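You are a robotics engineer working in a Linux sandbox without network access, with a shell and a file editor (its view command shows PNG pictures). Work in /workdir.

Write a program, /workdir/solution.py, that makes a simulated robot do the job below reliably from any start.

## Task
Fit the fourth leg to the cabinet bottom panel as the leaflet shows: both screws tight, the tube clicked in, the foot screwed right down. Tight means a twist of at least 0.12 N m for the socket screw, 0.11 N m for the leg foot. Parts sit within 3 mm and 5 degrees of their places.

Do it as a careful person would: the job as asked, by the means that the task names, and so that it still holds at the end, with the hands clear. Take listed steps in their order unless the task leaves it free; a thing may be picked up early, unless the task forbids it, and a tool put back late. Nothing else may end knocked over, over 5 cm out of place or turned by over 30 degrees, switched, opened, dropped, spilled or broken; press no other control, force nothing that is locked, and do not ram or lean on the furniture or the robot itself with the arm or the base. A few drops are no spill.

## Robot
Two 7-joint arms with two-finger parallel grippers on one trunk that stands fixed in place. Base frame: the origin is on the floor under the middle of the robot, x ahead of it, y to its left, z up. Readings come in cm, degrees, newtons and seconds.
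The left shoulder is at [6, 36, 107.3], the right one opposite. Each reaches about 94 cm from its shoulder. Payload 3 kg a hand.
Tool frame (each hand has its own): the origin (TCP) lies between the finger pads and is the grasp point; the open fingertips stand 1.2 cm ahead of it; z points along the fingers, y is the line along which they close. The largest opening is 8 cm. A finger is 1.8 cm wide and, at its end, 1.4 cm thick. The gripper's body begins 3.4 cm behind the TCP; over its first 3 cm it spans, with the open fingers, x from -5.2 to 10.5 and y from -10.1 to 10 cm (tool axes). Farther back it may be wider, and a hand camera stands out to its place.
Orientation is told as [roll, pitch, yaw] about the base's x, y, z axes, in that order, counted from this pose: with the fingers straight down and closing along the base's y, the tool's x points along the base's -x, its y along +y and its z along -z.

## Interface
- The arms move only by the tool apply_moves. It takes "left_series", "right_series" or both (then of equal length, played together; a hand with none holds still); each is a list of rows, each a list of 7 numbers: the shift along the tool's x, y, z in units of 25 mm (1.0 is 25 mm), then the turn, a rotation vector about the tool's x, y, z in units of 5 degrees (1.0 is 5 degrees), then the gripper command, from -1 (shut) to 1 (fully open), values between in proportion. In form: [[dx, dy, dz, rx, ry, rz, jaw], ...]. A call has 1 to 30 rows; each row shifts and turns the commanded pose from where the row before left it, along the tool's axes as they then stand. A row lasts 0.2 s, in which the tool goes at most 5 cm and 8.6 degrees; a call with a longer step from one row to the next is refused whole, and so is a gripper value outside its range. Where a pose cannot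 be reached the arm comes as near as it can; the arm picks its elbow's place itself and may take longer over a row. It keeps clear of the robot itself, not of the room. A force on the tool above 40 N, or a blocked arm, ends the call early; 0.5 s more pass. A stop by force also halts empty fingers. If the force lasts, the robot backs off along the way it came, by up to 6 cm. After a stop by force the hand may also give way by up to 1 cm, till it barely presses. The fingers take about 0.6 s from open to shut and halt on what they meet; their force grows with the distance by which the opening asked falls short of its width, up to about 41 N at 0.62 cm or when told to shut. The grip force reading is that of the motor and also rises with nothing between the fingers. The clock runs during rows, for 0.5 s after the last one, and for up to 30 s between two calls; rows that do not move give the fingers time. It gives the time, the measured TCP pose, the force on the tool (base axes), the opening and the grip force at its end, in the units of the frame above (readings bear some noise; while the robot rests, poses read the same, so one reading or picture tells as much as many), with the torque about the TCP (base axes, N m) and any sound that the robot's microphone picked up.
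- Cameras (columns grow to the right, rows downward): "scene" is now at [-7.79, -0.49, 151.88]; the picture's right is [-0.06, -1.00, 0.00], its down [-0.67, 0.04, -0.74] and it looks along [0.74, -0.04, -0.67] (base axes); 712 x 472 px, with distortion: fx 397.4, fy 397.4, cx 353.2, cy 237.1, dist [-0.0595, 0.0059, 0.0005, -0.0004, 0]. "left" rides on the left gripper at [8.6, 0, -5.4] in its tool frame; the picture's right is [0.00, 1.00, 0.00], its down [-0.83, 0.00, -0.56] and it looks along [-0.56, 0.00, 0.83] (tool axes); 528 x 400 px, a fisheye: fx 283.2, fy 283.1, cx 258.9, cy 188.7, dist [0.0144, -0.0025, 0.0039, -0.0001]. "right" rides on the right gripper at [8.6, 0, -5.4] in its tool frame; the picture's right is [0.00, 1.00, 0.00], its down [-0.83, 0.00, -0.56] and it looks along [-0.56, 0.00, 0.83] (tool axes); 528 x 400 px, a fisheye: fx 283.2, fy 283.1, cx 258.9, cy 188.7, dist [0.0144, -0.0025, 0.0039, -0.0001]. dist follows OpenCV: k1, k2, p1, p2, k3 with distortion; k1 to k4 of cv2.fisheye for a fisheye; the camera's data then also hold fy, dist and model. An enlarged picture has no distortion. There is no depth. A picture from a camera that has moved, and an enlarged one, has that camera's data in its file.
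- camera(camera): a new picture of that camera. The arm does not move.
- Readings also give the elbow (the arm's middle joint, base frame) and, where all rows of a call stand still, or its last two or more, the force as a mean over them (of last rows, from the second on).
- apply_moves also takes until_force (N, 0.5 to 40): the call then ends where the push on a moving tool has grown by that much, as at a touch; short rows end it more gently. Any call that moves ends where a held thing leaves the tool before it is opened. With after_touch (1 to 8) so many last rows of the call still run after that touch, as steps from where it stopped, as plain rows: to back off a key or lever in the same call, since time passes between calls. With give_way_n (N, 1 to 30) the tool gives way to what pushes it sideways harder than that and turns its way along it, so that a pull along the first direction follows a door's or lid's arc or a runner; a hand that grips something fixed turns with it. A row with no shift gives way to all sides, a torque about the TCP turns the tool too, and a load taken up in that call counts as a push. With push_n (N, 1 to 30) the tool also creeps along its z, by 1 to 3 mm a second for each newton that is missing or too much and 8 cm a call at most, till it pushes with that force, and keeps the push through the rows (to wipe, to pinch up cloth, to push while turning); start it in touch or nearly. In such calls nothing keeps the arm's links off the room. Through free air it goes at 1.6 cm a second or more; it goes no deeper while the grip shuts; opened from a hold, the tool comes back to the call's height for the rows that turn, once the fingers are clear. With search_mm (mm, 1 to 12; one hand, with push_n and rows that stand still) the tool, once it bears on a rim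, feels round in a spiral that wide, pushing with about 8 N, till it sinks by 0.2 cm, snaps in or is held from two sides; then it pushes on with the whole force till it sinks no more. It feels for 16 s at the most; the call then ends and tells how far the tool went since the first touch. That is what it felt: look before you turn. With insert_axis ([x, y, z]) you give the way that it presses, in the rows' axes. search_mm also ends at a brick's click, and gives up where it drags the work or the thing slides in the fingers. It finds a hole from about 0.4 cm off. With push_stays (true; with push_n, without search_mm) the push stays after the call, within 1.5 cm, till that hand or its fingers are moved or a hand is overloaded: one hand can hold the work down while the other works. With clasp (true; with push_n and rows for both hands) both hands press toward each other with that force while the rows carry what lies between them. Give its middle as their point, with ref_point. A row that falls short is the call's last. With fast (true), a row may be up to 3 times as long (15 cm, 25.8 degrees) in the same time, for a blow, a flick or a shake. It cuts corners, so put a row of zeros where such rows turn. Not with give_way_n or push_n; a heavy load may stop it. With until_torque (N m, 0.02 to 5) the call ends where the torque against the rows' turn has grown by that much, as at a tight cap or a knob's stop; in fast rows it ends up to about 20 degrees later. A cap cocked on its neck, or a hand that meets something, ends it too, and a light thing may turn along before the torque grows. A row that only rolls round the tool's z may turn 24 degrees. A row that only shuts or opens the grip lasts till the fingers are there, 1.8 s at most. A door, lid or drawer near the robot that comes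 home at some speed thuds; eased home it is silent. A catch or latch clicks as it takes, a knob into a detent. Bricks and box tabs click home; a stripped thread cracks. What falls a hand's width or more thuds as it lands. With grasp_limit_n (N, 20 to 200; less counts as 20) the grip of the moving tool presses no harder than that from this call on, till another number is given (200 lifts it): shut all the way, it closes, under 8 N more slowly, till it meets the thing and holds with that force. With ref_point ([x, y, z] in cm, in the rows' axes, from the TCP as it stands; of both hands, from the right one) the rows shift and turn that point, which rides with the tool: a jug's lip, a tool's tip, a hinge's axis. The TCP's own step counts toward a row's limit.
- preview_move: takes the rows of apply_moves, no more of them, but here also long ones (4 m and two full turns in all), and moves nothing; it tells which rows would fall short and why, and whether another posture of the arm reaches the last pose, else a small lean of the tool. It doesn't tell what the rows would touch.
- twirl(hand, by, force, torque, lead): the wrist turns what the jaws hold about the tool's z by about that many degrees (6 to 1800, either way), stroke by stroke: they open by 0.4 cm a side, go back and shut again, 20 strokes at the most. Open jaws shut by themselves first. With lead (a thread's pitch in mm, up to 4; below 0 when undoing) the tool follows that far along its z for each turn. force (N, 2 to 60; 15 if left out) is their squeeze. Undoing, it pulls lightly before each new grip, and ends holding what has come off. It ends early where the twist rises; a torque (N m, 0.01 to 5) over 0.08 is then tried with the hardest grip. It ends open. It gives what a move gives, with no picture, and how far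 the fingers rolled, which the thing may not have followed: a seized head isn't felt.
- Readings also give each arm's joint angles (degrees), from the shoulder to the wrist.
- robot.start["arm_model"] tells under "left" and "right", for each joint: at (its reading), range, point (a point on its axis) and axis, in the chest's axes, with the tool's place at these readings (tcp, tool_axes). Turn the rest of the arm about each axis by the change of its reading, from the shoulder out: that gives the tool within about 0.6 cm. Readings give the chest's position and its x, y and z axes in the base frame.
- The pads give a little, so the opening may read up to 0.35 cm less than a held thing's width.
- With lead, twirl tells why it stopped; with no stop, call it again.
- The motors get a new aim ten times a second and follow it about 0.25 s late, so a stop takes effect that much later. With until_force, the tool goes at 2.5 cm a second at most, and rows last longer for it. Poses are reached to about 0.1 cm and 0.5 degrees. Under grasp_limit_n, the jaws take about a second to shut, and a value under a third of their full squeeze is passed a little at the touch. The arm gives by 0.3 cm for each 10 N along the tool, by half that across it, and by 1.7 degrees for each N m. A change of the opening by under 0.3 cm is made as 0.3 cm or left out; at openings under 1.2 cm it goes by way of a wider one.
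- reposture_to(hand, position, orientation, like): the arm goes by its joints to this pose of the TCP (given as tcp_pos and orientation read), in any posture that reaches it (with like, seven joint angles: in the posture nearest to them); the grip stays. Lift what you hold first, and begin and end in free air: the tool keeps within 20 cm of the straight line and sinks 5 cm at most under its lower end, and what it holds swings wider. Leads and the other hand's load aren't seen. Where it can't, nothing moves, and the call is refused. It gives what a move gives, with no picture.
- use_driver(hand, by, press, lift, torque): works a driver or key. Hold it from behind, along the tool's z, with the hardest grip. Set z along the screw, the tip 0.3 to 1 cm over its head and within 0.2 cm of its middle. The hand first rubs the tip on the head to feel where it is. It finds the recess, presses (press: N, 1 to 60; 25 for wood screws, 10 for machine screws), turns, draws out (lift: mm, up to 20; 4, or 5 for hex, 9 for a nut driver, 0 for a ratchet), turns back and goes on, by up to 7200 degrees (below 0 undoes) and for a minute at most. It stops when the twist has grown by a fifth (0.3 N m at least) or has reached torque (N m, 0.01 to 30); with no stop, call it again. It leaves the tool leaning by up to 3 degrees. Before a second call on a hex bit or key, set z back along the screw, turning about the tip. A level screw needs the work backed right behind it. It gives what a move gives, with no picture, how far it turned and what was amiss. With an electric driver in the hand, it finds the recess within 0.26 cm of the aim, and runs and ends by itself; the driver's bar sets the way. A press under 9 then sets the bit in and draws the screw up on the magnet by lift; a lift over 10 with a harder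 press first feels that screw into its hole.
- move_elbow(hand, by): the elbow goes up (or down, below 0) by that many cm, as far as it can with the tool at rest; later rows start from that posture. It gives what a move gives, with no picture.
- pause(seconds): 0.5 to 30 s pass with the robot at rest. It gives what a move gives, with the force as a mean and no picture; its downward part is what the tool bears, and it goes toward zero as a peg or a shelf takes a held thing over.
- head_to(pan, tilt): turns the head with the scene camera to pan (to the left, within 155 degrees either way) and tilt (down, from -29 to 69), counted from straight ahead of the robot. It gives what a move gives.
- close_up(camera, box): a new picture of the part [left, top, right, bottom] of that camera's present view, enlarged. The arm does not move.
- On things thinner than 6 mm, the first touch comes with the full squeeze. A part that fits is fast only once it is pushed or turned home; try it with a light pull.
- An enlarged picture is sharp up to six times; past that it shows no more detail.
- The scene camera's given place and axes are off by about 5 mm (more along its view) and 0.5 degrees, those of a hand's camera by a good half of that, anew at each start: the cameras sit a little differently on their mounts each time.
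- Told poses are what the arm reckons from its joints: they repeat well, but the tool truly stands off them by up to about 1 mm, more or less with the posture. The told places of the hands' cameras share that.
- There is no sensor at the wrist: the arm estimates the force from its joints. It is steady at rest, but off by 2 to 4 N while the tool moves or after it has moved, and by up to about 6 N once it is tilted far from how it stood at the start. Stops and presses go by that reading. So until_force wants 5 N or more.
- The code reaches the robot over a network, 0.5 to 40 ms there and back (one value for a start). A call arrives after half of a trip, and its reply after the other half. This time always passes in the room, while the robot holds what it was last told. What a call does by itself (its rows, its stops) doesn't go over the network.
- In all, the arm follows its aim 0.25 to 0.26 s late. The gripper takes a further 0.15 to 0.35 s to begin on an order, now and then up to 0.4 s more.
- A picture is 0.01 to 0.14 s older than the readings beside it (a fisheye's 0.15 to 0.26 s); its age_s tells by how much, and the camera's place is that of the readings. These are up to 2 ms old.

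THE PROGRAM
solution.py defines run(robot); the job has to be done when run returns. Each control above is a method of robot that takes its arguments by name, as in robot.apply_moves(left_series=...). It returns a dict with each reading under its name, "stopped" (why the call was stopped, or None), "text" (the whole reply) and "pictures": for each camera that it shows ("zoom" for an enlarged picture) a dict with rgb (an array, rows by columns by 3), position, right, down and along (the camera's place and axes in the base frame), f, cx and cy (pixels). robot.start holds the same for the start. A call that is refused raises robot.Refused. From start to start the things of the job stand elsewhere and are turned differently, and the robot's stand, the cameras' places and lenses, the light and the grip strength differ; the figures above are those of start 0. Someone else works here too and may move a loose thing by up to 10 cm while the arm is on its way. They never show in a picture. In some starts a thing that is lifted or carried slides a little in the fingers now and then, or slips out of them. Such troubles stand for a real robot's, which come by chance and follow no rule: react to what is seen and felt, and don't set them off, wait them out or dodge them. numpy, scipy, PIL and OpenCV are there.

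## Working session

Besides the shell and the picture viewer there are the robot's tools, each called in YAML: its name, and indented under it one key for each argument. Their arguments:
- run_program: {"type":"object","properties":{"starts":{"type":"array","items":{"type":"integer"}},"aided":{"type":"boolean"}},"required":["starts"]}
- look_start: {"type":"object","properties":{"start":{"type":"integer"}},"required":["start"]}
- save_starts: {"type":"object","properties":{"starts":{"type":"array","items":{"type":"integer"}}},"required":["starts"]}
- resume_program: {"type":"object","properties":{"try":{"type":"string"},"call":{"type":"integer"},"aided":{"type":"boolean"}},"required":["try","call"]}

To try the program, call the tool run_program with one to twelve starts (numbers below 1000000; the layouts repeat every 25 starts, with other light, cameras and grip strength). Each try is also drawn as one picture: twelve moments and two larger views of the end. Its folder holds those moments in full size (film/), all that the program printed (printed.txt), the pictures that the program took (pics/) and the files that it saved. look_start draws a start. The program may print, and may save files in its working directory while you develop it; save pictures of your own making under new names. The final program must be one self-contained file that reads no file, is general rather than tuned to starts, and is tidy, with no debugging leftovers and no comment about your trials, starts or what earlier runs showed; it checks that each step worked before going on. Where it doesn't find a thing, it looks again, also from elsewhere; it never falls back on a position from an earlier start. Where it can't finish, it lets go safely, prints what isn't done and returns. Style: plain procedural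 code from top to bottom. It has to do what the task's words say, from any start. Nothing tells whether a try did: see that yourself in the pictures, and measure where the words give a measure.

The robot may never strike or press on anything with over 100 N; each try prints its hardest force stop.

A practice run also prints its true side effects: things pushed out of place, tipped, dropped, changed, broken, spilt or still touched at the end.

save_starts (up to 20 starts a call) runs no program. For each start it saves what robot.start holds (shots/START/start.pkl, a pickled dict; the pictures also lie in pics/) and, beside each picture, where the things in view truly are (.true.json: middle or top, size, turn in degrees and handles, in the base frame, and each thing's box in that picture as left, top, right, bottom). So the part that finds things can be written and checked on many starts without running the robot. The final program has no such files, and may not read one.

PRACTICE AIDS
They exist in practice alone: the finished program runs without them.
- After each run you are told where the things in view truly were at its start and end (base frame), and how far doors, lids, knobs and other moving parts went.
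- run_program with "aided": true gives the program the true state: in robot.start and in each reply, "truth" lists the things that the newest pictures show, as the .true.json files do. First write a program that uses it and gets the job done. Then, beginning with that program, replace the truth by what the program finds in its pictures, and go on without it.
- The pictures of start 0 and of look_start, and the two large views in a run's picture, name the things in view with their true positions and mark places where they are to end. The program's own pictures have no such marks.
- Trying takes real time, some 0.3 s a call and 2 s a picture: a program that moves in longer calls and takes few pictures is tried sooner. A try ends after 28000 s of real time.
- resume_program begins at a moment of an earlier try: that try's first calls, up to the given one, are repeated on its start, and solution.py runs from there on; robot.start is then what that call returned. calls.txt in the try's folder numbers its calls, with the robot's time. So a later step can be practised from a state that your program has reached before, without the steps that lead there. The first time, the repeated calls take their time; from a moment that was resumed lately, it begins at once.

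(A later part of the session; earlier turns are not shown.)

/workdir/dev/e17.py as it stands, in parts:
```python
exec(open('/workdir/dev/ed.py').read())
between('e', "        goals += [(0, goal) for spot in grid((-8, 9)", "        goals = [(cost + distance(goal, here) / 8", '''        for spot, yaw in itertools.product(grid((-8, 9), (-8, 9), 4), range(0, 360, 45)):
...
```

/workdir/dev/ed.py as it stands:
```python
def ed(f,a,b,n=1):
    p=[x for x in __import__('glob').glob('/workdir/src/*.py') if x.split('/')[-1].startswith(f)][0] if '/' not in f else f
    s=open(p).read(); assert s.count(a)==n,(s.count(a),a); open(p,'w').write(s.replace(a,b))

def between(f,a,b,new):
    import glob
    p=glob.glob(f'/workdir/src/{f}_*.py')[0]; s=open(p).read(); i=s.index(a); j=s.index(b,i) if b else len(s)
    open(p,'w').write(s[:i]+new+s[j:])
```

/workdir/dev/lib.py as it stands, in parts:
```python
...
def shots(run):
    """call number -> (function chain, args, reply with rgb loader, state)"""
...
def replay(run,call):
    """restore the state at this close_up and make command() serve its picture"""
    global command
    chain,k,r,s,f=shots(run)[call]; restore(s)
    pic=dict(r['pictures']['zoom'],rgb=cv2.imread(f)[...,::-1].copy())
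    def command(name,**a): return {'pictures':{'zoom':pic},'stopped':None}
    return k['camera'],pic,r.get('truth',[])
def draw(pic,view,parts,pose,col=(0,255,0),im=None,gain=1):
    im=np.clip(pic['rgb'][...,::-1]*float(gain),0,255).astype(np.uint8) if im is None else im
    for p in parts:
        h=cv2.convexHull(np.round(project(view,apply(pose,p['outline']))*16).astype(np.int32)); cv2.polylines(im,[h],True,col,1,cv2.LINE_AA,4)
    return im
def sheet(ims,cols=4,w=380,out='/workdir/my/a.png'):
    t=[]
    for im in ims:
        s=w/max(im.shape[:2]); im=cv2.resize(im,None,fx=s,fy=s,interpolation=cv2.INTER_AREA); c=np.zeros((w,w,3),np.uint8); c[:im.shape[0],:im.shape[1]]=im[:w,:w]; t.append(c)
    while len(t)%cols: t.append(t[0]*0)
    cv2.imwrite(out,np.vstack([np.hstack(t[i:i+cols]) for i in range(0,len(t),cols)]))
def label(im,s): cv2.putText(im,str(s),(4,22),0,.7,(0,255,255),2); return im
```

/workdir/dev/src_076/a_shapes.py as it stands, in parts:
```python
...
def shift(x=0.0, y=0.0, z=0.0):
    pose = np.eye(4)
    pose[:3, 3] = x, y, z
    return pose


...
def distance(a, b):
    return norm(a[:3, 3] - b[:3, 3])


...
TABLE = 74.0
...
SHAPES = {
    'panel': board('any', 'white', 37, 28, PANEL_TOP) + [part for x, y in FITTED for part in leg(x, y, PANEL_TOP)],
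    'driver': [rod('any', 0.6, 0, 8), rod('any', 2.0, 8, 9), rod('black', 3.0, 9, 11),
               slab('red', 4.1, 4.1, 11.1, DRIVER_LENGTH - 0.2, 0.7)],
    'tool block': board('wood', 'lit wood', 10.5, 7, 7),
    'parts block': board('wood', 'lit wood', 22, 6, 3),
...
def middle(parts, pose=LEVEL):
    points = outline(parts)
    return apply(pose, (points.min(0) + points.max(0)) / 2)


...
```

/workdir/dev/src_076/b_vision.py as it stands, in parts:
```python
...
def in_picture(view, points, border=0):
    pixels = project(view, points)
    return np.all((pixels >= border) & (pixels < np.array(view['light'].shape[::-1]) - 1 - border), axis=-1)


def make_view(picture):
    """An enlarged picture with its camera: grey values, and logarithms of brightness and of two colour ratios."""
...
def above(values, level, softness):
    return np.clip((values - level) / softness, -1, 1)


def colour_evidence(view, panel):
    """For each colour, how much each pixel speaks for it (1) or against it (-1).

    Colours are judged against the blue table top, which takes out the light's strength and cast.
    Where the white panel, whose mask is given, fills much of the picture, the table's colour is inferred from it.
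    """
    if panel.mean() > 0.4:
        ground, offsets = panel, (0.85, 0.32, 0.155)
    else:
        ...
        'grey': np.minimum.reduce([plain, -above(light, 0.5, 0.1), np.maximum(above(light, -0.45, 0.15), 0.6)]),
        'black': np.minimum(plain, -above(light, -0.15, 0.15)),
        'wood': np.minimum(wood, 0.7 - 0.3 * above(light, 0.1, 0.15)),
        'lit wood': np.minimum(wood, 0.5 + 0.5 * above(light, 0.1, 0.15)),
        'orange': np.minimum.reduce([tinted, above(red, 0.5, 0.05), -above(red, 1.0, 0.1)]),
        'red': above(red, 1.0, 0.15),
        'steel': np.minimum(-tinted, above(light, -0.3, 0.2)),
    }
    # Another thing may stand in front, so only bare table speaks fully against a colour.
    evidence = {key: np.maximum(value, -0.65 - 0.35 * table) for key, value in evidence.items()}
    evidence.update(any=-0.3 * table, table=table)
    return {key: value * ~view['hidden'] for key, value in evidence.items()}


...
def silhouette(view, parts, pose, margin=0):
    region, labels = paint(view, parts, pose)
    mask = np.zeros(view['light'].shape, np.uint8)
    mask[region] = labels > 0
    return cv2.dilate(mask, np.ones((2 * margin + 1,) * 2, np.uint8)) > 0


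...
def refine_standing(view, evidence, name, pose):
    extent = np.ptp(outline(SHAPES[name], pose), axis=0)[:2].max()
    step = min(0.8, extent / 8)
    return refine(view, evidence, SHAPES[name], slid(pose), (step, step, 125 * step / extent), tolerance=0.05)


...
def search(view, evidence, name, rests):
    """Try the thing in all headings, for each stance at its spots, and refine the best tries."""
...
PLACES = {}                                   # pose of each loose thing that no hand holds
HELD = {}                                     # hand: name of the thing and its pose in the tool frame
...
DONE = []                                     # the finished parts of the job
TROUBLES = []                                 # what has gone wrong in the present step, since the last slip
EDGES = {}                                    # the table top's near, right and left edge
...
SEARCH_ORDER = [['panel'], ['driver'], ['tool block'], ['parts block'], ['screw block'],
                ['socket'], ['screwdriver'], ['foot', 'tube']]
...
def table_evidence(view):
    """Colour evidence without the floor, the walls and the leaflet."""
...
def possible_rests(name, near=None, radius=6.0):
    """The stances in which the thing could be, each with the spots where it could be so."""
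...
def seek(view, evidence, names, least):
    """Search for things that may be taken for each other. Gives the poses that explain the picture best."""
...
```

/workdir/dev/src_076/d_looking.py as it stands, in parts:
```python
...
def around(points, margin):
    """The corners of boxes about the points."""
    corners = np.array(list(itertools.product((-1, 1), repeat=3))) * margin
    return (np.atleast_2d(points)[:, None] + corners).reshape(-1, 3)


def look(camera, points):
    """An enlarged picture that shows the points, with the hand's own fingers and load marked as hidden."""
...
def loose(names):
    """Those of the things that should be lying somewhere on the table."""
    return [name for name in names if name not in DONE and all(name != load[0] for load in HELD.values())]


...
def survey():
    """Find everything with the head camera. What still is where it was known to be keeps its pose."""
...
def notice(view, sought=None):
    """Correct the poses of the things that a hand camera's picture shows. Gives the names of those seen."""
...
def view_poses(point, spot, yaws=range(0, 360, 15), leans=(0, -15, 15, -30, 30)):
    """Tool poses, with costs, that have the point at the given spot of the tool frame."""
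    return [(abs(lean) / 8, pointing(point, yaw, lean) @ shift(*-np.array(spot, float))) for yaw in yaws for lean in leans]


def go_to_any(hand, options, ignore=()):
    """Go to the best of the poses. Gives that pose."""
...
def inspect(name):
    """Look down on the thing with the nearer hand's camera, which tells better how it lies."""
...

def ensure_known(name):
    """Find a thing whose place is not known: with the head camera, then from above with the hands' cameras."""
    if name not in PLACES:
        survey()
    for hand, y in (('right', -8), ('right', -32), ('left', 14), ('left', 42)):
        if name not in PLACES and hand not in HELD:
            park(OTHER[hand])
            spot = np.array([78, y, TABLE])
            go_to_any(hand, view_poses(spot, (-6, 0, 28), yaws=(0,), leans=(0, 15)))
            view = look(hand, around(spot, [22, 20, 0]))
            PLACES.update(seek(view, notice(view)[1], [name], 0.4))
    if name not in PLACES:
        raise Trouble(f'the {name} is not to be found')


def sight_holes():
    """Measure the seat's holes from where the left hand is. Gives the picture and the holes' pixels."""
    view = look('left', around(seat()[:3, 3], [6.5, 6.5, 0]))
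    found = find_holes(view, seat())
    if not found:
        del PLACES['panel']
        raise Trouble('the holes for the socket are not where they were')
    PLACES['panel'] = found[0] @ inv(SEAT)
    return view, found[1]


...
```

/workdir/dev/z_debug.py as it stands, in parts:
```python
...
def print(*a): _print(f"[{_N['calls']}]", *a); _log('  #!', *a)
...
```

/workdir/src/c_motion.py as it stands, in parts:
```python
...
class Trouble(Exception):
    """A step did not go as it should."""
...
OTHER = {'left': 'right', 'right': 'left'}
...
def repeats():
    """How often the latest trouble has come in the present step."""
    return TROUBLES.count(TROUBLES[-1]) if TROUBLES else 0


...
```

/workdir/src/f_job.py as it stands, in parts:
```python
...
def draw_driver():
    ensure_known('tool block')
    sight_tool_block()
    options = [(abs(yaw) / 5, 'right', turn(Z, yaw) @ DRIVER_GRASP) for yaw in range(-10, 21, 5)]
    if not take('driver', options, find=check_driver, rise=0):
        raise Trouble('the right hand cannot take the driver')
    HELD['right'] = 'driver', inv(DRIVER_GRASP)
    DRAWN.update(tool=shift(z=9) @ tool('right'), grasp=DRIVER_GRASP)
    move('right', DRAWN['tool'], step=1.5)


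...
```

```bash
cd /workdir; cat src/f_job.py | tail -n +331
```

```text
        move('right', drawn, step=1)
        raise Trouble('the driver does not go into its block')
    release('right')
    PLACES['driver'] = HOMES.pop('driver')
    park('right')


def stand_tube_down():
    """The left hand has the tube by the wrong end. It stands it where the right hand can take it from the side."""
    def extra_cost(goal):
        near = room(around(goal[:3, 3] + [-3, -4, 0], [6, 6, 2]))
        return norm(goal[:2, 3] - (64, -4)) / 10 + 3 * (3 - near) if abs(goal[1, 3]) < 24 else np.inf

    set_down('left', free_spots('tube', range(0, 360, 45), extra_cost, STANCES['tube'][1] @ turn(Y, 180)))


def fetch_tube():
    """Get the tube into the left hand, by its countersunk end."""
    # The left hand will come to the free end, so the camera may be on that side only where it leans well away.
    options = [option for option in side_grasps(['right'], -2.3, (110, 100, 120, 90, 80, 70))
               if option[2][2, 0] < 0 or option[2][2, 2] > 0.1]
    if holds('left', 'tube') and HELD['left'][1][2, 2] > 0.9:
        stand_tube_down()
    elif not holder('tube'):
        ensure_known('tube')
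        if repeats() > 1:
            clear_away('tube')
        face_tube()
    if not holder('tube') and upright('tube'):
        return fetch('tube', from_above('tube'))
    standing = not holder('tube') and PLACES['tube'][2, 2] < -0.5
    take_anyhow('tube', options, STANCES['tube'][1] @ DOWN if standing else STANCES['tube'][0])
    pass_to_left()


def press_home():
    """Press straight down with 30 N, which is what the tube's catch needs."""
    rows = rows_along('left', [shift(z=-0.1 * row) @ tool('left') for row in range(1, 21)])
    follow('left', rows, until_force=max(30 - READINGS['left_force'][2], 10))


def grip_tube_straight():
    """Let the tube settle in the socket, and grip it anew with the tool upright on its axis."""
    tube = seat() @ shift(z=PLATE + TUBE_LENGTH / 2)
    pose = pointing(apply(tube, GRIP_HEIGHT['tube'] * Z), present_posture('left')[3])
    lose('left')
    set_opening('left', GRIPS['tube'][0])
    grip('left', 'tube', pose, 0)
    HELD['left'] = 'tube', inv(pose) @ tube


def click_tube():
    """Press the tube into the socket. If its catch does not take even with a new grip, it was held by the wrong end."""
    if holder('tube') or not tube_clicked():
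        ensure_known('panel')
        if not holds_from_above('tube'):
            fetch_tube()
        sight_seat()
        measure_load()
        lower_into(any_turn(seat() @ shift(z=PLATE + TUBE_LENGTH / 2 + 0.4)), BOSS - PLATE + 0.6, 10, 1.05, 3, feel=True)
        press_home()
        if not tube_clicked():
            grip_tube_straight()
            press_home()
        if not tube_clicked():
            move('left', shift(z=5) @ tool('left'), step=0.5)
            HELD['left'] = 'tube', HELD['left'][1] @ turn(Y, 0 if CATCH else 180)
            raise Trouble('the tube did not click in')
        release('left')
    join_panel('tube', 3)


def fetch_foot():
    """Get the foot into the left hand. One that lies on its face is turned over by the right hand."""
    if not holder('foot'):
        ensure_known('foot')
        inspect('foot')
    if (HELD[holder('foot')][1] if holder('foot') else DOWN @ PLACES['foot'])[2, 2] < 0.4:
        return fetch('foot', from_above('foot'))
    take_anyhow('foot', stud_grasps(['right'], (-58,)), STANCES['foot'][-1])
    pass_to_left()


def set_foot():
    """Stand the foot on the start of its thread."""
    ensure_known('panel')
    if not holds_from_above('foot'):
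        fetch_foot()
    sight_seat()
    measure_load()
    goal = seat() @ shift(z=LEG_HEIGHT - FOOT_HEIGHT + FOOT_TURN * PITCH / 360)
    # The foot is let go with its stud just in the tube: held fast, it would wrench at the tube as the thread takes.
    lower_into(any_turn(goal), 1.4, 7, 0.52, tries=1, end=0.3)
    del HELD['left']
    set_opening('left', 6.2)
    join_panel('foot', 4)


def come_to_foot():
    """Bring the open fingers about the foot, with the tool on the leg's axis. Gives the tool's pose."""
    height = LEG_HEIGHT - FOOT_HEIGHT + GRIP_HEIGHT['foot'] + max(FOOT_TURN - FOOT['turn'], 0) * PITCH / 360
    if norm(tool('left')[:2, 3] - seat()[:2, 3]) > 1:
        OPENING['left'] = GRIPS['foot'][0]
        sight_seat()
        go_to_any('left', view_poses(apply(seat(), height * Z), (0, 0, 6), leans=(0,)))
    unwind = np.clip(-90 - READINGS['left_joint angles'][6], 0, 90)
    pose = pointing(apply(seat(), height * Z), present_posture('left')[3] + unwind)
    settle('left', pose)
    return pose


def feel_foot():
    """Touch the foot with the shut fingers. Gives the turn that its height shows."""
    come_to_foot()
    above = pointing(apply(seat(), (LEG_HEIGHT + FINGERTIP + 2.3) * Z), present_posture('left')[3])
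    set_opening('left', GRIPS['foot'][0])
    move('left', above)
    set_opening('left', 0, grasp_limit_n=20)
    height = touch_down('left', 4)[2, 3] - FINGERTIP - seat()[2, 3]
    move('left', above, step=1)
    set_opening('left', GRIPS['foot'][0])
    return FOOT_TURN - (height - LEG_HEIGHT) * 360 / PITCH


def click_tube_again():
    """Grip the tube from the side, under the foot, and press it back into its catch."""
    sight_seat()
    PLACES['tube'] = seat() @ shift(z=PLATE + TUBE_LENGTH / 2)
    if take('tube', side_grasps(['left'], 0, (62, 55)), find=None, rise=0):
        press_home()
        release('left')
    if not tube_clicked():
        raise Trouble('the tube does not click in again')


def count_turn(angle):
    """A tube that has come out of its catch turns along with the foot, which spoils the count."""
    FOOT['turn'] += angle
    if not tube_clicked():
        FOOT['doubt'] = HEIGHT_DOUBT
        raise Trouble('the tube has come out of its catch')


def twist_foot(pose, angle):
    """Turn the foot slowly by a small angle and let go. Gives the twist that the wrist lost in letting go."""
    move('left', pose @ turn(Z, -angle))
    set_opening('left', 0, grasp_limit_n=20)
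    if not width_fits('left', 'foot'):
        raise Trouble('the left hand did not get hold of the foot')
    gripped = tool('left')
    poses = [pose @ turn(Z, -rest) for rest in np.linspace(angle, 0, 11)[1:]]
    held = follow('left', rows_along('left', poses + [pose] * 2), until_torque=0.35)['left_moment'][2]
    turned = turn_vector(inv(gripped) @ tool('left'))[2]
    twist = held - set_opening('left', 5.9)['left_moment'][2]
    count_turn(turned)
    return twist


def tighten_foot():
    """Turn the foot on in small steps. Gives True once it resists with the twist asked for, or will not turn at all."""
    pose = come_to_foot()
    twists, turns = [0.0], [FOOT['turn']]
    for _ in range(40):
        ahead = FOOT_TURN - FOOT['turn']
        lost = FOOT['doubt'] or ahead < -8
        twists.append(twist_foot(pose, 14 if lost else np.clip(ahead / 2, 2.5, 14)))
        turns.append(FOOT['turn'])
        # The readings scatter, so away from the thread's known end they have to be the higher to count.
        needed = FOOT_TWIST + 0.012 * (15 if lost else np.clip(FOOT_TURN - 3 - FOOT['turn'], 0, 15))
        if np.mean(twists[-2:]) > needed or len(turns) > 4 and turns[-1] - turns[-5] < 5:
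            return True
    return False


def screw_foot():
    """Twirl the foot most of the way and tighten it gently, as a knock at the end would twist the tube out."""
    ensure_known('panel')
    if not tube_clicked():
        click_tube_again()
    if TROUBLES:
        shown = feel_foot()
        if FOOT['doubt'] or abs(shown - FOOT['turn']) > HEIGHT_DOUBT:
            FOOT.update(turn=shown, doubt=HEIGHT_DOUBT)
    come_to_foot()
    for _ in range(4):
        if (rest := FOOT_TURN - 55 - FOOT['doubt'] - FOOT['turn']) > 10:
            count_turn(command('twirl', hand='left', by=min(rest, 800), force=20, lead=10 * PITCH)['fingers rolled'])
    set_opening('left', 5.9)
    if not tighten_foot() or feel_foot() < FOOT_TURN - 2 * HEIGHT_DOUBT:
        raise Trouble('the foot is not screwed right down')


def empty_hands():
    """Put down what the hands hold, wherever there is room."""
    if holder('screw'):
        drop_screw()
    for hand, (name, in_hand) in list(HELD.items()):
        here = tool(hand) @ in_hand
        stances = {'tube': STANCES['tube'] + [STANCES['tube'][1] @ DOWN],
                   'driver': [STANCES['driver'][1] if hand == 'right' else shift(z=1) @ turn(Y, 60)]}.get(name, STANCES[name])
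        set_down(hand, [goal for stance in stances
                        for goal in free_spots(name, range(-180, 180, 45), lambda goal: distance(goal, here) / 20, stance)])


def recover():
    """After trouble: see what the hands still hold, get them clear, and check where everything is."""
    for hand in SIDE:
        if hand in HELD and not width_fits(hand, HELD[hand][0]):
            lose(hand)
        if tool(hand)[2, 3] < TABLE + 20:
            move(hand, shift(z=5) @ tool(hand), step=1)
    if not HELD or repeats() > 1:
        survey()
    if repeats() == 2 and not holder('driver'):
        empty_hands()


def attempt(step):
    """Do a step; after trouble, try it again from what is then seen. Gives True if it is done."""
    TROUBLES.clear()
    for number in range(20):
        try:
            if number:
                recover()
            step()
            return True
        except Slip as slip:
            print('Trouble:', slip)
            TROUBLES.clear()
        except (Trouble, ValueError) as trouble:
            print('Trouble:', trouble)
            TROUBLES.append(str(trouble))
        except KeyError as name:
            print('Trouble: lost track of', name)
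            TROUBLES.append(str(name))
        if repeats() == 4:
            break
    return False


# Each step: what it is called, what does it, and whether the later work depends on it.
STEPS = [
    ('find the things', find_things, True),
    ('bring the panel within reach', bring_panel, True),
    ('measure the seat', calibrate_hand_camera, True),
    ('seat the socket', seat_socket, True),
    ('stand the screws in their holes', set_screws, True),
    ('put the screw block back', lambda: put_back('screw block'), False),
    ('drive the screws', drive_screws, True),
    ('put the driver back', return_driver, False),
    ('click the tube in', click_tube, True),
    ('stand the foot on its thread', set_foot, True),
    ('screw the foot down', screw_foot, True),
    ('put the parts block back', lambda: put_back('parts block'), False),
    ('put the panel back', put_panel_back, False),
    ('put the screwdriver back', lambda: put_back('screwdriver'), False),
]


def start(robot):
    READINGS.update(robot.start, robot=robot)
    for hand in SIDE:
        LENSES[hand] = robot.start['pictures'][hand]
        MOUNTS[hand] = inv(tool(hand)) @ camera_pose(LENSES[hand])
    command('head_to', pan=0, tilt=42)
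    LENSES['scene'] = command('camera', camera='scene')['pictures']['scene']


def run(robot):
    start(robot)
    undone, stuck = [], False
    for name, step, needed in STEPS:
        if (stuck and needed) or not attempt(step):
            undone.append(name)
            stuck = stuck or needed
            if step is not drive_screws:
                attempt(empty_hands)
    for hand in SIDE:
        attempt(lambda: park(hand))
    print('Not done: ' + '; '.join(undone) if undone else 'The leg is fitted.')
```

```bash
cd /workdir; cat > /tmp/s2.py <<'E'
exec(open('/workdir/dev/lib.py').read())
def load(run,n):
    j=json.load(open(f'/workdir/runs/{run}/pics/{n}_zoom.json')); j['rgb']=cv2.imread(f'/workdir/runs/{run}/pics/{n}_zoom.png')[...,::-1].copy(); return j,make_view(j)
def evim(e): return cv2.cvtColor(((e+1)*127).astype(np.uint8),cv2.COLOR_GRAY2BGR)
EDGES.update(near=53,left=70,right=-60)
ims=[]
for n in (333,338,352,367,383,393,397):
    pic,view=load('076_start1015',n); ev=table_evidence(view)
    pose,share=refine_standing(view,ev,'tube',shift(80.7,-15.9,TABLE+3.75) if n<380 else shift(79,-28,TABLE+3.75))
    m=silhouette(view,SHAPES['tube'],pose)
    smooth = cv2.blur(view['warm'], (7, 7))
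    lit = (view['light'] > np.median(view['light']) - 0.7)
    ground=lit & (smooth < np.percentile(smooth[lit], 4) + 0.08)
    print(n,pose[:3,3],round(share,2),[np.percentile(view[k][m]-np.median(view[k][ground]),(10,50,90)) for k in ('light','warm','red')],[np.median(view[k][ground]) for k in ('light','warm','red')])
    ims+=[label(draw(pic,view,SHAPES['tube'],pose),n),evim(ev['grey'])]
sheet(ims,6,270)
E
python3 /tmp/s2.py
```

```text
333 [ 81.13 -16.55  77.75] 0.64 [array([-1.27, -0.49,  0.11]), array([0.14, 0.22, 0.28]), array([0.07, 0.12, 0.14])] [np.float32(4.668419), np.float32(-0.34594417), np.float32(-0.19975042)]
338 [ 81.21 -16.06  77.75] 0.55 [array([-1.41, -0.64,  0.1 ]), array([0.12, 0.21, 0.25]), array([0.05, 0.1 , 0.13])] [np.float32(4.5883017), np.float32(-0.3358693), np.float32(-0.1937046)]
352 [ 81.52 -15.86  77.75] 0.55 [array([-1.47, -0.62,  0.11]), array([0.12, 0.21, 0.36]), array([0.05, 0.11, 0.18])] [np.float32(4.5084186), np.float32(-0.33837843), np.float32(-0.1951766)]
367 [ 80.99 -16.14  77.75] 0.62 [array([-1.47, -0.46,  0.23]), array([0.11, 0.2 , 0.23]), array([0.05, 0.1 , 0.12])] [np.float32(4.5724654), np.float32(-0.3335333), np.float32(-0.1921711)]
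383 [ 79.   -24.33  77.75] 0.45 [array([-1.46, -0.72,  0.09]), array([0.09, 0.17, 0.23]), array([0.04, 0.09, 0.12])] [np.float32(4.636571), np.float32(-0.3451717), np.float32(-0.19899225)]
393 [ 78.79 -24.68  77.75] 0.44 [array([-1.17, -0.57,  0.12]), array([0.08, 0.18, 0.23]), array([0.04, 0.09, 0.12])] [np.float32(4.679874), np.float32(-0.34578848), np.float32(-0.19969988)]
397 [ 78.79 -24.38  77.75] 0.57 [array([-1.46, -0.52,  0.18]), array([0.1 , 0.18, 0.22]), array([0.05, 0.09, 0.12])] [np.float32(4.678411), np.float32(-0.34247756), np.float32(-0.19745088)]
```

View /workdir/my/a.png

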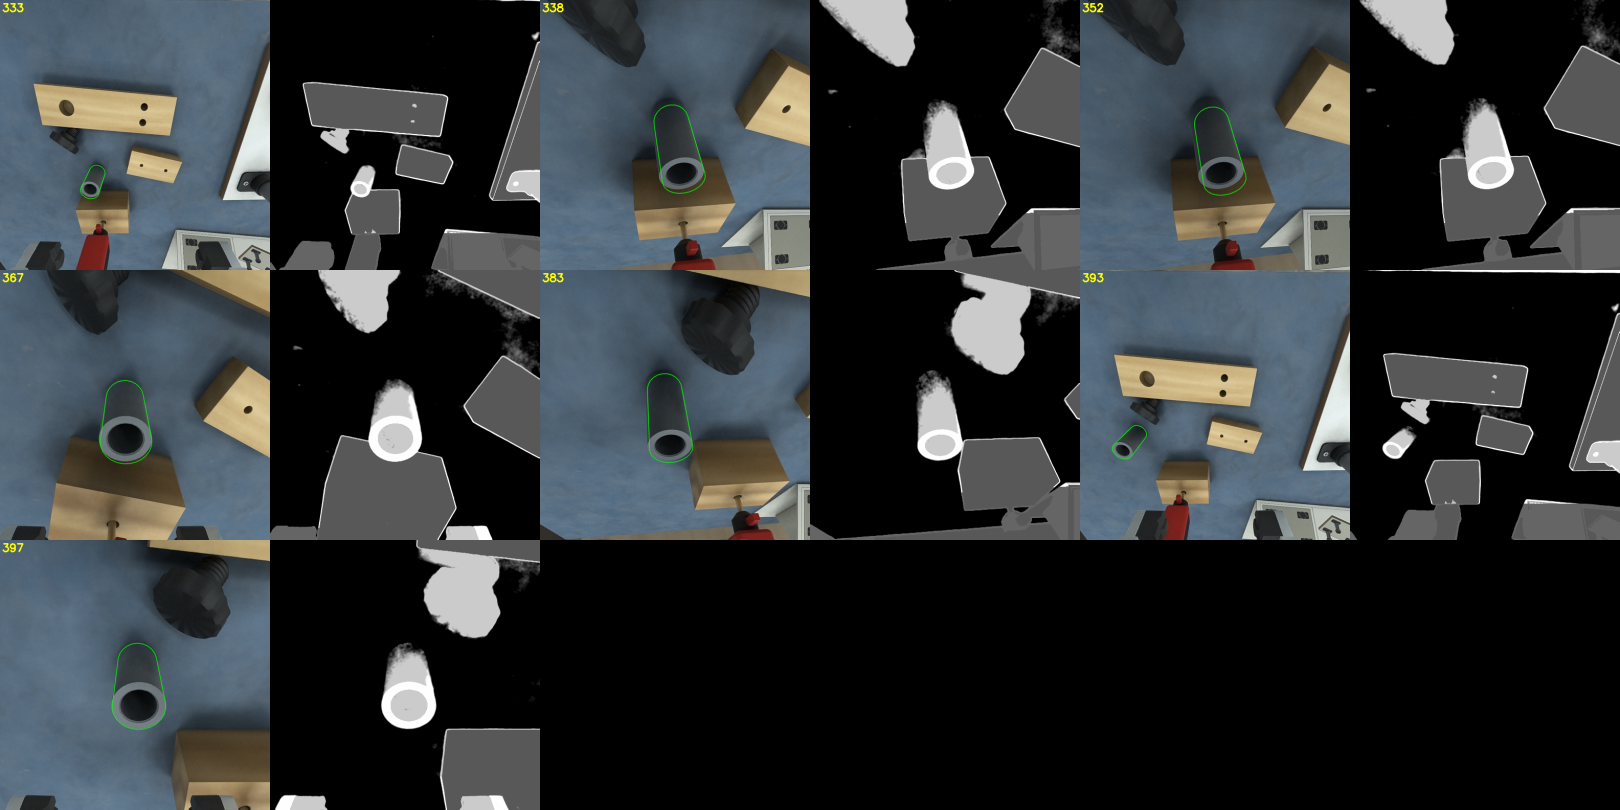

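```bash
cd /workdir; cat > /tmp/s3.py <<'E'
exec(open('/workdir/dev/lib.py').read())
def load(run,n):
    j=json.load(open(f'/workdir/runs/{run}/pics/{n:03d}_zoom.json')); j['rgb']=cv2.imread(f'/workdir/runs/{run}/pics/{n:03d}_zoom.png')[...,::-1].copy(); return j,make_view(j)
def evim(e): return cv2.cvtColor(((e+1)*127).astype(np.uint8),cv2.COLOR_GRAY2BGR)
park=lambda h:None
def show(pic,view,n,crop=None):
    im=None
    for k,p in PLACES.items(): im=draw(pic,view,SHAPES[k],p,{'foot':(0,0,255),'tube':(255,0,255)}.get(k,(0,255,0)),im)
    print(n,{k:(PLACES[k][:3,3],PLACES[k][:3,2]) for k in ('foot','tube') if k in PLACES})
    return label(im[crop].copy() if crop else im,n)
ims=[]
run='076_start1015'
pic,view=load(run,7); look=lambda *a:view; survey(); print(view['light'].shape); ims.append(show(pic,view,7,np.s_[150:600,500:950]))
for n in (12,17,35,50):
    pic,view=load(run,n); ims.append(label(pic['rgb'][...,::-1].copy(),n))
DONE.append('socket'); PLACES.pop('socket')
pic,view=load(run,328); survey(); ims.append(show(pic,view,328,np.s_[150:600,500:950]))
pic,view=load(run,333); 
if 'tube' in PLACES: del PLACES['tube']
PLACES.update(seek(view, notice(view)[1], ['tube'], 0.4)); ims.append(show(pic,view,333))
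pic,view=load(run,338); print(notice(view,'tube')[0]); ims.append(show(pic,view,338))
sheet(ims,4,400)
E
python3 /tmp/s3.py
```

```text
(475, 712)
7 {'foot': (array([ 79.  , -13.66,  74.85]), array([ 0.86, -0.12,  0.5 ])), 'tube': (array([97.65,  9.27, 75.7 ]), array([-0.17,  0.99,  0.  ]))}
328 {'foot': (array([ 79.  , -13.66,  74.85]), array([ 0.86, -0.12,  0.5 ])), 'tube': (array([78.14, 43.42, 77.6 ]), array([-0.03,  1.  ,  0.  ]))}
333 {'foot': (array([ 79.  , -13.66,  74.85]), array([ 0.86, -0.12,  0.5 ])), 'tube': (array([ 81.13, -16.55,  77.75]), array([0., 0., 1.]))}
['screw block', 'foot']
338 {'foot': (array([ 79.54, -15.88,  76.5 ]), array([1.  , 0.04, 0.  ])), 'tube': (array([ 81.13, -16.55,  77.75]), array([0., 0., 1.]))}
```

View /workdir/my/a.png

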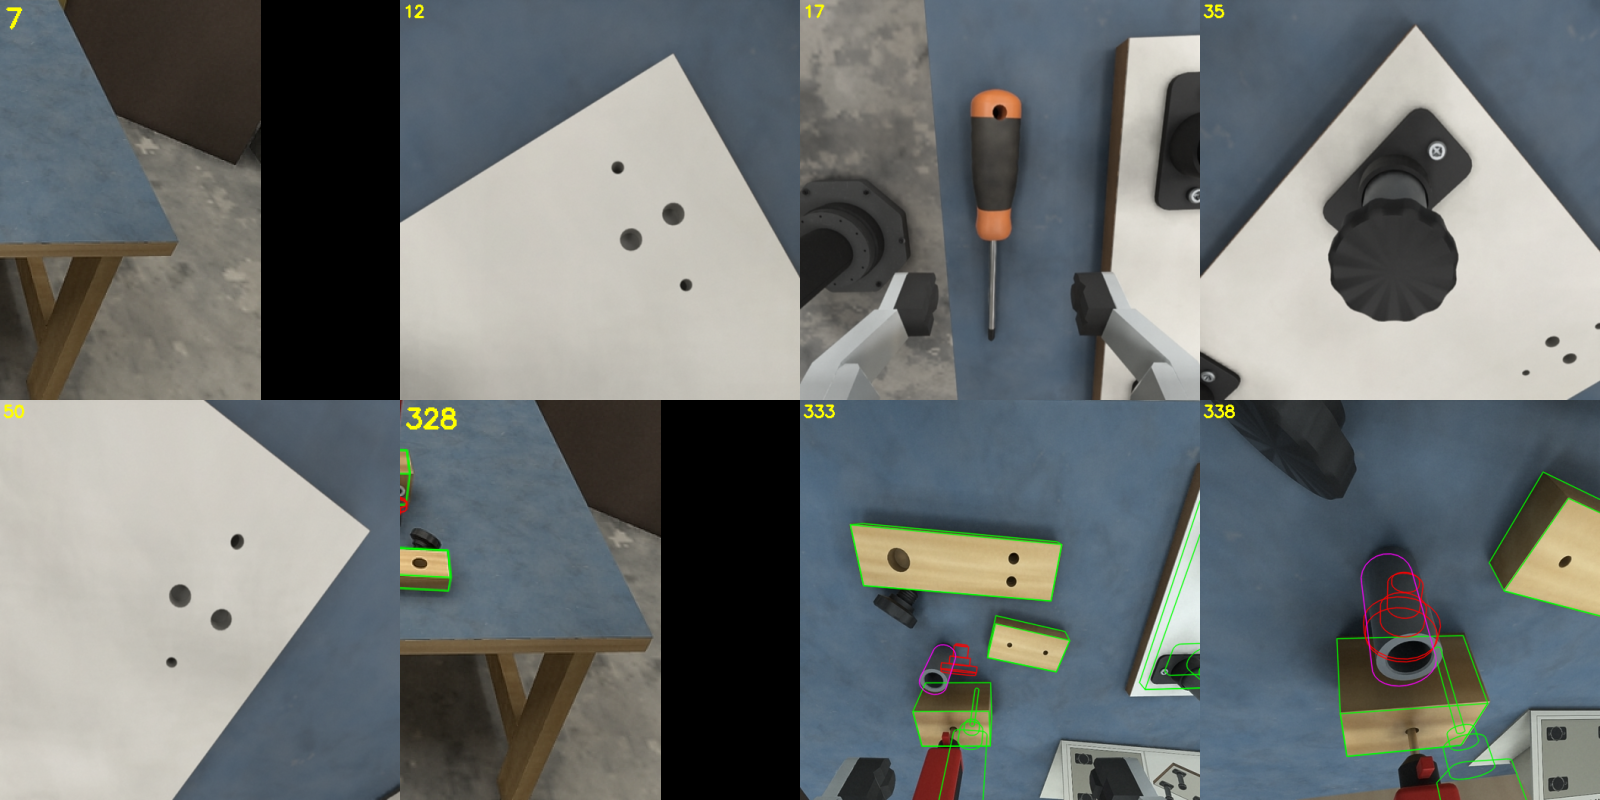

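```bash
cd /workdir; grep -n "def repeats" -A5 src/c_motion.py; cat dev/z_debug.py | head -120; ls shots | wc -l; ls dev
```

```text
146:def repeats():
147-    """How often the latest trouble has come in the present step."""
148-    return TROUBLES.count(TROUBLES[-1]) if TROUBLES else 0
149-
150-
151-def strain(hand, poses, opening, load=None, ignore=(), needed=0.25):


# ======== development harness
import pickle, traceback, base64, time
np.set_printoptions(precision=2, suppress=True, linewidth=220)
_N = {'calls': 0, 'truth': [], 'replies': []}
_KEYS = 'PLACES HELD HOMES DONE EDGES FAULTS MOUNTS LENSES OPENING DRAWN FOOT CATCH LET_GO'.split()
_NAMES = {'panel': 'cabinet bottom panel', 'driver': 'electric cross screwdriver', 'tool block': 'tool block', 'parts block': 'leg parts block',
          'screw block': 'screw block', 'screwdriver': 'cross screwdriver', 'socket': 'leg socket', 'foot': 'leg foot', 'tube': 'leg tube', 'screw': 'socket screw'}
def _log(*a):
    with open('log.txt', 'a') as f: f.write(' '.join(map(str, a)) + '\n')
def _state():
    s = {k: globals()[k] for k in _KEYS}
    s['LENSES'] = {c: {k: (v.shape if k == 'rgb' else v) for k, v in l.items()} for c, l in LENSES.items()}
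    s['panel'] = SHAPES['panel'][14:]; s['READINGS'] = {k: v for k, v in READINGS.items() if k.startswith(('left_', 'right_', 'time'))}
    return pickle.dumps(s)
def _restore(b):
    s = pickle.loads(b)
    for k in _KEYS:
        o = globals()[k]; o.clear(); o.extend(s.get(k, [])) if isinstance(o, list) else o.update(s.get(k, {}))
    for n in SHAPES: LET_GO.setdefault(n, [])
    if 'FOOT' not in s: FOOT.update(turn=sum(s.get('FOOT_TURNS', [])), doubt=0.0); CATCH.extend(['snap'] * ('tube' in DONE) + _CATCH)
    if isinstance(s.get('FALLEN'), list): LET_GO['screw'] = s['FALLEN']
    for l in LENSES.values(): l['rgb'] = np.zeros(l['rgb'], np.uint8)
    SHAPES['panel'] = (SHAPES['panel'][:14] + leg(*SEAT[:3, 3]))[:s['panel']] if isinstance(s['panel'], int) else SHAPES['panel'][:14] + s['panel']; READINGS.update(s['READINGS'])
def _err(name, pose):
    ts = [t for t in _N['truth'] if t['name'] == _NAMES.get(name)]
    if not ts: return ''
    c = apply(pose, [0, 0, .85]) if name == 'socket' else middle(SHAPES[name], pose)
    t = min(ts, key=lambda t: norm(c - t['centre']))
    return f"{name} err {c - t['centre']} tilt {angle_between(pose[:3, 2], Z):.1f}/{t.get('tilt')} yaw {wrap(heading(pose[:3, 0]) - t.get('yaw', 0), 180):.1f}"
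_command = command
_CATCH = []; _SKIP = []; _DROPS = {}; _RNG = []; _PLAN = {}; _DROP_P = [1.0]; _DROP_ROWS = [22]
def _inject(k):
    h = 'left' if 'left_series' in k else 'right'
    rows = k[h + '_series']
    if not _RNG: _RNG.append(np.random.default_rng(int(abs(LENSES['scene']['f']) * 1000) + _N['calls']))
    for x in SIDE:
        if x not in HELD: _PLAN.pop(x, None)
    if h not in HELD or len(k) > 1 or not _DROPS.get(HELD[h][0]) or OTHER[h] in HELD: return None
    if h not in _PLAN: _PLAN[h] = _RNG[0].integers(1, _DROP_ROWS[0] if h == 'left' and HELD[h][0] in GRIP_HEIGHT else 16) if _RNG[0].random() < _DROP_P[0] else 1e9
    if len(rows) < 3 or _PLAN[h] >= len(rows): _PLAN[h] -= len(rows); return None
    n = int(max(_PLAN.pop(h), 0)); _DROPS[HELD[h][0]] -= 1
    jaw = min(width(h) + 0.6, 8) / 4 - 1
    still = [0, 0, 0, 0, 0, 0]
    rows = rows[:max(n - 1, 0)] + [r[:6] + [jaw] for r in (rows + [still] * 3)[max(n - 1, 0):n + 3]] + [still + [jaw], still + [-1]]
    return {h + '_series': rows[-30:]}
def command(name, **k):
    k2 = _inject(k) if name == 'apply_moves' else None
    r = _command(name, **(k2 or k)); _N['calls'] += 1
    if k2: r['stopped'] = 'INJECTED: the held thing left the tool'
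    if 'truth' in r and r.get('pictures'): _N['truth'] = r['truth']
    _N['replies'].append((_N['calls'], name, k, {a: ({c: {x: y for x, y in p.items() if x != 'rgb'} for c, p in b.items()} if a == 'pictures' else b) for a, b in r.items() if a != 'text'}, _state() if name == 'close_up' else None))
    fr = '>'.join(f.name for f in traceback.extract_stack()[:-1] if f.name in globals() and f.name not in ('run', 'attempt', 'follow', '_run') and f.name[0] != '_')
    h = k.get('hand') or ('left' if 'left_series' in k else 'right' if 'right_series' in k else None)
    if name != 'pause' and (name != 'preview_move' or len(r) > 4 and any('short' in x for x in r)):
        s = f"{_N['calls']} t{READINGS['time_s']:.0f} {fr} {name if name != 'apply_moves' else ''}"
        if h and name != 'preview_move': s += f" {h[0].upper()} {np.array(READINGS[h + '_tcp_pos'])} {np.round(READINGS[h + '_orientation']).astype(int)} F{np.round(READINGS[h + '_force']).astype(int)} w{width(h)} j{np.round(READINGS[h + '_joint angles'])[[2, 4, 5, 6]].astype(int)}"
        s += ''.join(f" |{x}: {str(r[x])[:110]}" for x in r if (x in ('heard', 'turned', 'fingers rolled') or 'reach' in x or 'short' in x or 'went' in x or x == 'stopped') and r[x])
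        _log(s)
    return r
def _watch(fn, after):
    f = globals()[fn]
    def _w(*a, **k):
        r = f(*a, **k); after(r, *a, **k); return r
    globals()[fn] = _w
_watch('notice', lambda r, *a: [_log('  # seen', _err(n, PLACES[n])) for n in r[0]])
_watch('sight_screw', lambda r, *a: _log('  # screw', _err('screw', PLACES['screw'])))
_watch('spot_screw', lambda r, *a: _log('  # spot', r[1] and '%.2f %s %.0f %s' % (r[1], r[0][:3, 3], heading(r[0][:3, 2]), _err('screw', r[0])), [(t['centre'], t['tilt']) for t in _N['truth'] if t['name'] == 'socket screw']))
_watch('survey', lambda r: [_log('  # after', _err(n, PLACES[n]) if n in PLACES else n + ' unknown', [(t['centre'], t.get('tilt')) for t in _N['truth'] if t['name'] == _NAMES[n]]) for n in loose(THINGS) if LET_GO[n] and TROUBLES and n in TROUBLES[-1].split()])
_watch('feel_screw', lambda r, *a: _log('  # felt', r))
_watch('find_tip', lambda r, *a: _log('  # tip contrast %.3f' % r[1], [r[0] - t['pivot'] for t in _N['truth'] if t['name'].endswith('screwdriver shaft')]))
_watch('fit_tube_end', lambda r, *a: _log('  # tube end %.3f' % r))
_watch('twist_foot', lambda r, p, a: _log('  # twist %.1f %.3f %.1f' % (a, r, FOOT['turn'])))
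_watch('feel_foot', lambda r: _log('  # shown %.0f count %.0f' % (r, FOOT['turn'])))
_watch('feel_length', lambda r: _log('  # length', HELD['left'][1][:3, 3]))
_watch('fit_outline', lambda r, *a: _log('  # outline share %.2f' % r[1]))
_watch('sight_holes', lambda r: _log('  # seat', seat()[:3, 3], '%.2f' % heading(seat()[:3, 0])))
_watch('sight_seat', lambda r, *a: _log('  # seat', seat()[:3, 3], '%.2f' % heading(seat()[:3, 0]), _err('socket', seat()) if 'socket' in DONE else ''))
_watch('measure_load', lambda r: _log('  # load', HELD['left'][1][:3, 3], HELD['left'][1][:3, 2], _err(HELD['left'][0], tool('left') @ HELD['left'][1])))
_watch('calibrate_hand_camera', lambda r: _log('  # fault', FAULTS['left'][:3, 3], turn_vector(FAULTS['left']), seat()[:3, 3]))
STEPS[2] = STEPS[2][0], calibrate_hand_camera, True
_print = print
def print(*a): _print(f"[{_N['calls']}]", *a); _log('  #!', *a)
_attempt = attempt
def attempt(step):
    names = [n for n, s, _ in STEPS if s is step]
    if names:
        _log('#STEP', names[0], 'call', _N['calls']); open(f"state_{_N['calls']}_{_ALL.index(names[0])}.pkl", 'wb').write(_state())
    return _attempt(step)
_ALL = [n for n, *_ in STEPS]
_run = run
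def run(robot):
    global start
    if _RESUME:
        _N['calls'] = _RESUME[0]
        def start(robot): _restore(base64.b64decode(_RESUME[2])); READINGS['robot'] = robot
    STEPS[:] = [s for i, s in enumerate(STEPS) if (_RESUME[1] if _RESUME else 0) <= i < _LAST and i not in _SKIP]
    try: _run(robot)
    except Exception: print(traceback.format_exc()[-900:])
    pickle.dump(_N['replies'], open('replies.pkl', 'wb'))
25
b.sh
build.py
data.py
dr.sh
e1.py
e10.py
e11.py
e12.py
e13.py
e14.py
e15.py
e16.py
e17.py
e2.py
e3.py
e4.py
e5.py
e6.py
e7.py
e8.py
e9.py
ed.py
final_065.py
final_076.py
fk.py
footcases.pkl
ik.py
lg.sh
lib.py
lib0.py
m1.py
mkstate.py
mock.py
ortho.py
p1.py
plot.py
pops.py
raw.py
sheet.py
slides.py
src_054
src_062
src_067
src_074
src_076
t1.py
t10.py
t11.py
t12.py
t13.py
t14.py
t15.py
t16.py
t17.py
t18.py
t19.py
t2.py
t20.py
t21.py
t22.py
t3.py
t30.py
t31.py
t32.py
t33.py
t34.py
t35.py
t36.py
t37.py
t38.py
t39.py
t4.py
t40.py
t5.py
t50.py
t51.py
t52.py
t53.py
t54.py
t55.py
t56.py
t6.py
t7.py
t8.py
t9.py
tr.py
v1.py
v2.py
v2b.py
v3.py
worlds.pkl
x1.py
x2.py
z_debug.py
zs.py
```

```bash
cd /workdir; cat > /tmp/e1.py <<'E'
exec(open('/workdir/dev/ed.py').read())
ed('b', '''def colour_evidence(view, panel):''', '''def filled_out(mask):
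    """The mask with each of its patches filled out to its convex hull."""
    hulls = np.zeros(mask.shape, np.uint8)
    for contour in cv2.findContours(mask.astype(np.uint8), cv2.RETR_EXTERNAL, cv2.CHAIN_APPROX_SIMPLE)[0]:
        cv2.fillConvexPoly(hulls, cv2.convexHull(contour), 1)
    return hulls > 0


def colour_evidence(view, panel):''')
ed('b', '''    # Another thing may stand in front, so only bare table speaks fully against a colour.
''', '''    # The driver's red handle has black pads.
    evidence['red'] = np.where(filled_out(evidence['red'] > 0), np.maximum(evidence['red'], evidence['black']), evidence['red'])
    # Another thing may stand in front, so only bare table speaks fully against a colour.
''')
between('d', 'def ensure_known(name):', 'def sight_holes():', '''def seek_from_above(name):
    """Search for the thing with the hands' cameras. What may have been taken for it is searched for anew as well."""
    PLACES.pop(name, None)
    alike = loose(next(names for names in SEARCH_ORDER if name in names))
    for hand, y in (('right', -8), ('right', -32), ('left', 14), ('left', 42)):
        if name not in PLACES and hand not in HELD:
            park(OTHER[hand])
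            spot = np.array([78, y, TABLE])
            go_to_any(hand, view_poses(spot, (-6, 0, 28), yaws=(0,), leans=(0, 15)))
            view = look(hand, around(spot, [22, 20, 0]))
            sought = [other for other in alike if other not in PLACES or in_picture(view, PLACES[other][:3, 3])]
            for other in sought:
                PLACES.pop(other, None)
            PLACES.update(seek(view, notice(view)[1], sought, 0.4))


def ensure_known(name, doubted=False):
    """Find a thing whose place is not known: with the head camera, then from above. One in doubt is sought from above."""
    if name not in PLACES and not doubted:
        survey()
    if name not in PLACES or doubted:
        seek_from_above(name)
    if name not in PLACES:
        raise Trouble(f'the {name} is not to be found')


''')
ed('f', '''        ensure_known('tube')
        if repeats() > 1:''', '''        ensure_known('tube', doubted=len(TROUBLES) == 2)
        if repeats() > 1:''')
ed('f', '''        ensure_known('foot')
        inspect('foot')
    if (HELD''', '''        ensure_known('foot', doubted=len(TROUBLES) == 2)
        inspect('foot')
    if (HELD''')
E
python3 /tmp/e1.py; diff -r src dev/src_076 | head -80; grep -n "ensure_known" src/*.py | cut -c1-110; grep -l "inspect>sight.*close_up" runs/0[4-7]*/log.txt | wc -l; grep -c "take_driver>inspect>sight>look close_up" runs/*/log.txt | grep -v ":0"
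```

```text
diff -r src/b_vision.py dev/src_076/b_vision.py
51,58d50
< def filled_out(mask):
<     """The mask with each of its patches filled out to its convex hull."""
<     hulls = np.zeros(mask.shape, np.uint8)
<     for contour in cv2.findContours(mask.astype(np.uint8), cv2.RETR_EXTERNAL, cv2.CHAIN_APPROX_SIMPLE)[0]:
<         cv2.fillConvexPoly(hulls, cv2.convexHull(contour), 1)
<     return hulls > 0
< 
< 
86,87d77
<     # The driver's red handle has black pads.
<     evidence['red'] = np.where(filled_out(evidence['red'] > 0), np.maximum(evidence['red'], evidence['black']), evidence['red'])
diff -r src/d_looking.py dev/src_076/d_looking.py
143,146c143,146
< def seek_from_above(name):
<     """Search for the thing with the hands' cameras. What may have been taken for it is searched for anew as well."""
<     PLACES.pop(name, None)
<     alike = loose(next(names for names in SEARCH_ORDER if name in names))
---
> def ensure_known(name):
>     """Find a thing whose place is not known: with the head camera, then from above with the hands' cameras."""
>     if name not in PLACES:
>         survey()
153,164c153
<             sought = [other for other in alike if other not in PLACES or in_picture(view, PLACES[other][:3, 3])]
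<             for other in sought:
<                 PLACES.pop(other, None)
<             PLACES.update(seek(view, notice(view)[1], sought, 0.4))
< 
< 
< def ensure_known(name, doubted=False):
<     """Find a thing whose place is not known: with the head camera, then from above. One in doubt is sought from above."""
<     if name not in PLACES and not doubted:
<         survey()
<     if name not in PLACES or doubted:
<         seek_from_above(name)
---
>             PLACES.update(seek(view, notice(view)[1], [name], 0.4))
diff -r src/f_job.py dev/src_076/f_job.py
355c355
<         ensure_known('tube', doubted=len(TROUBLES) == 2)
---
>         ensure_known('tube')
406c406
<         ensure_known('foot', doubted=len(TROUBLES) == 2)
---
>         ensure_known('foot')
src/d_looking.py:159:def ensure_known(name, doubted=False):
src/e_handling.py:413:        ensure_known(name)
src/f_job.py:16:        ensure_known(name)
src/f_job.py:43:    ensure_known('panel')
src/f_job.py:62:        ensure_known('screwdriver')
src/f_job.py:87:    ensure_known('panel')
src/f_job.py:113:            ensure_known('screw block')
src/f_job.py:140:    ensure_known('screw block')
src/f_job.py:216:            ensure_known('panel')
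src/f_job.py:228:            ensure_known(name)
src/f_job.py:236:        ensure_known('panel')
src/f_job.py:240:        ensure_known('panel')
src/f_job.py:247:    ensure_known('tool block')
src/f_job.py:263:        ensure_known('driver')
src/f_job.py:293:            ensure_known('panel')
src/f_job.py:319:        ensure_known('driver')
src/f_job.py:355:        ensure_known('tube', doubted=len(TROUBLES) == 2)
src/f_job.py:385:        ensure_known('panel')
src/f_job.py:406:        ensure_known('foot', doubted=len(TROUBLES) == 2)
src/f_job.py:416:    ensure_known('panel')
src/f_job.py:507:    ensure_known('panel')
104
runs/042_start138/log.txt:4
runs/042_start142/log.txt:2
runs/042_start144/log.txt:8
runs/075_start251/log.txt:4
```

```bash
cd /workdir; cat > /tmp/s4.py <<'E'
exec(open('/workdir/dev/lib.py').read())
from multiprocessing import Pool
new_fill=filled_out
def job(run):
    global filled_out
    out=[]
    try: S=shots(run)
    except Exception as e: return []
    for call,(chain,k,r,s,f) in S.items():
        if 'check_driver' in chain or 'take_driver>inspect' in chain or ('take_anyhow' in chain and 'take_driver' in chain and 'sight' in chain) or (chain.endswith('find_things>survey>look')):
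            row=[]
            for fill in (lambda m:m, new_fill):
                filled_out=fill
                cam,pic,truth=replay(run,call)
                t=[t for t in truth if t['name']=='electric cross screwdriver']
                if not t: continue
                if cam=='scene':
                    view=look(cam,np.array([[70,0,74.]])); ev=table_evidence(view)
                    pose,share=search(view,ev,'driver',possible_rests('driver'))
                else:
                    if 'driver' not in PLACES: continue
                    view=look(cam,PLACES['driver'][None,:3,3]); ev=table_evidence(view)
                    pose,share=refine_standing(view,ev,'driver',PLACES['driver'])
                row.append((share,*(middle(SHAPES['driver'],pose)-t[0]['centre'])[:2],distance(pose,PLACES.get('driver',pose))))
            if row: out.append((run[-12:],call,'scene' if cam=='scene' else 'check' if 'check_driver' in chain else 'lying',np.array(row).ravel()))
    return out
runs=sorted(glob.glob('/workdir/runs/07[45]_*'))+['/workdir/runs/042_start138','/workdir/runs/042_start142','/workdir/runs/042_start144']
with Pool(8) as p: res=sum(p.map(job,runs),[])
for kind in ('scene','check','lying'):
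    a=np.array([r[3] for r in res if r[2]==kind])
    print(kind,len(a),'\n mean',a.mean(0),'\n std ',a.std(0),'\n min ',a.min(0),'\n max ',a.max(0))
for r in res:
    if r[2]=='lying': print(r)
E
nproc; time python3 /tmp/s4.py
```

```text
2/tmp/s4.py:31: RuntimeWarning: Mean of empty slice.
  print(kind,len(a),'\n mean',a.mean(0),'\n std ',a.std(0),'\n min ',a.min(0),'\n max ',a.max(0))
numpy/_core/_methods.py:144: RuntimeWarning: invalid value encountered in scalar divide
  ret = ret.dtype.type(ret / rcount)
numpy/_core/_methods.py:222: RuntimeWarning: Degrees of freedom <= 0 for slice
  ret = _var(a, axis=axis, dtype=dtype, out=out, ddof=ddof,
numpy/_core/_methods.py:180: RuntimeWarning: invalid value encountered in divide
  arrmean = um.true_divide(arrmean, div, out=arrmean,
numpy/_core/_methods.py:214: RuntimeWarning: invalid value encountered in scalar divide
  ret = ret.dtype.type(ret / rcount)
Traceback (most recent call last):
  File "/tmp/s4.py", line 31, in <module>
    print(kind,len(a),'\n mean',a.mean(0),'\n std ',a.std(0),'\n min ',a.min(0),'\n max ',a.max(0))
                                                                       ~~~~~^^^
ValueError: zero-size array to reduction operation minimum which has no identity

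real	0m10.040s
user	0m18.475s
sys	0m1.048s
```

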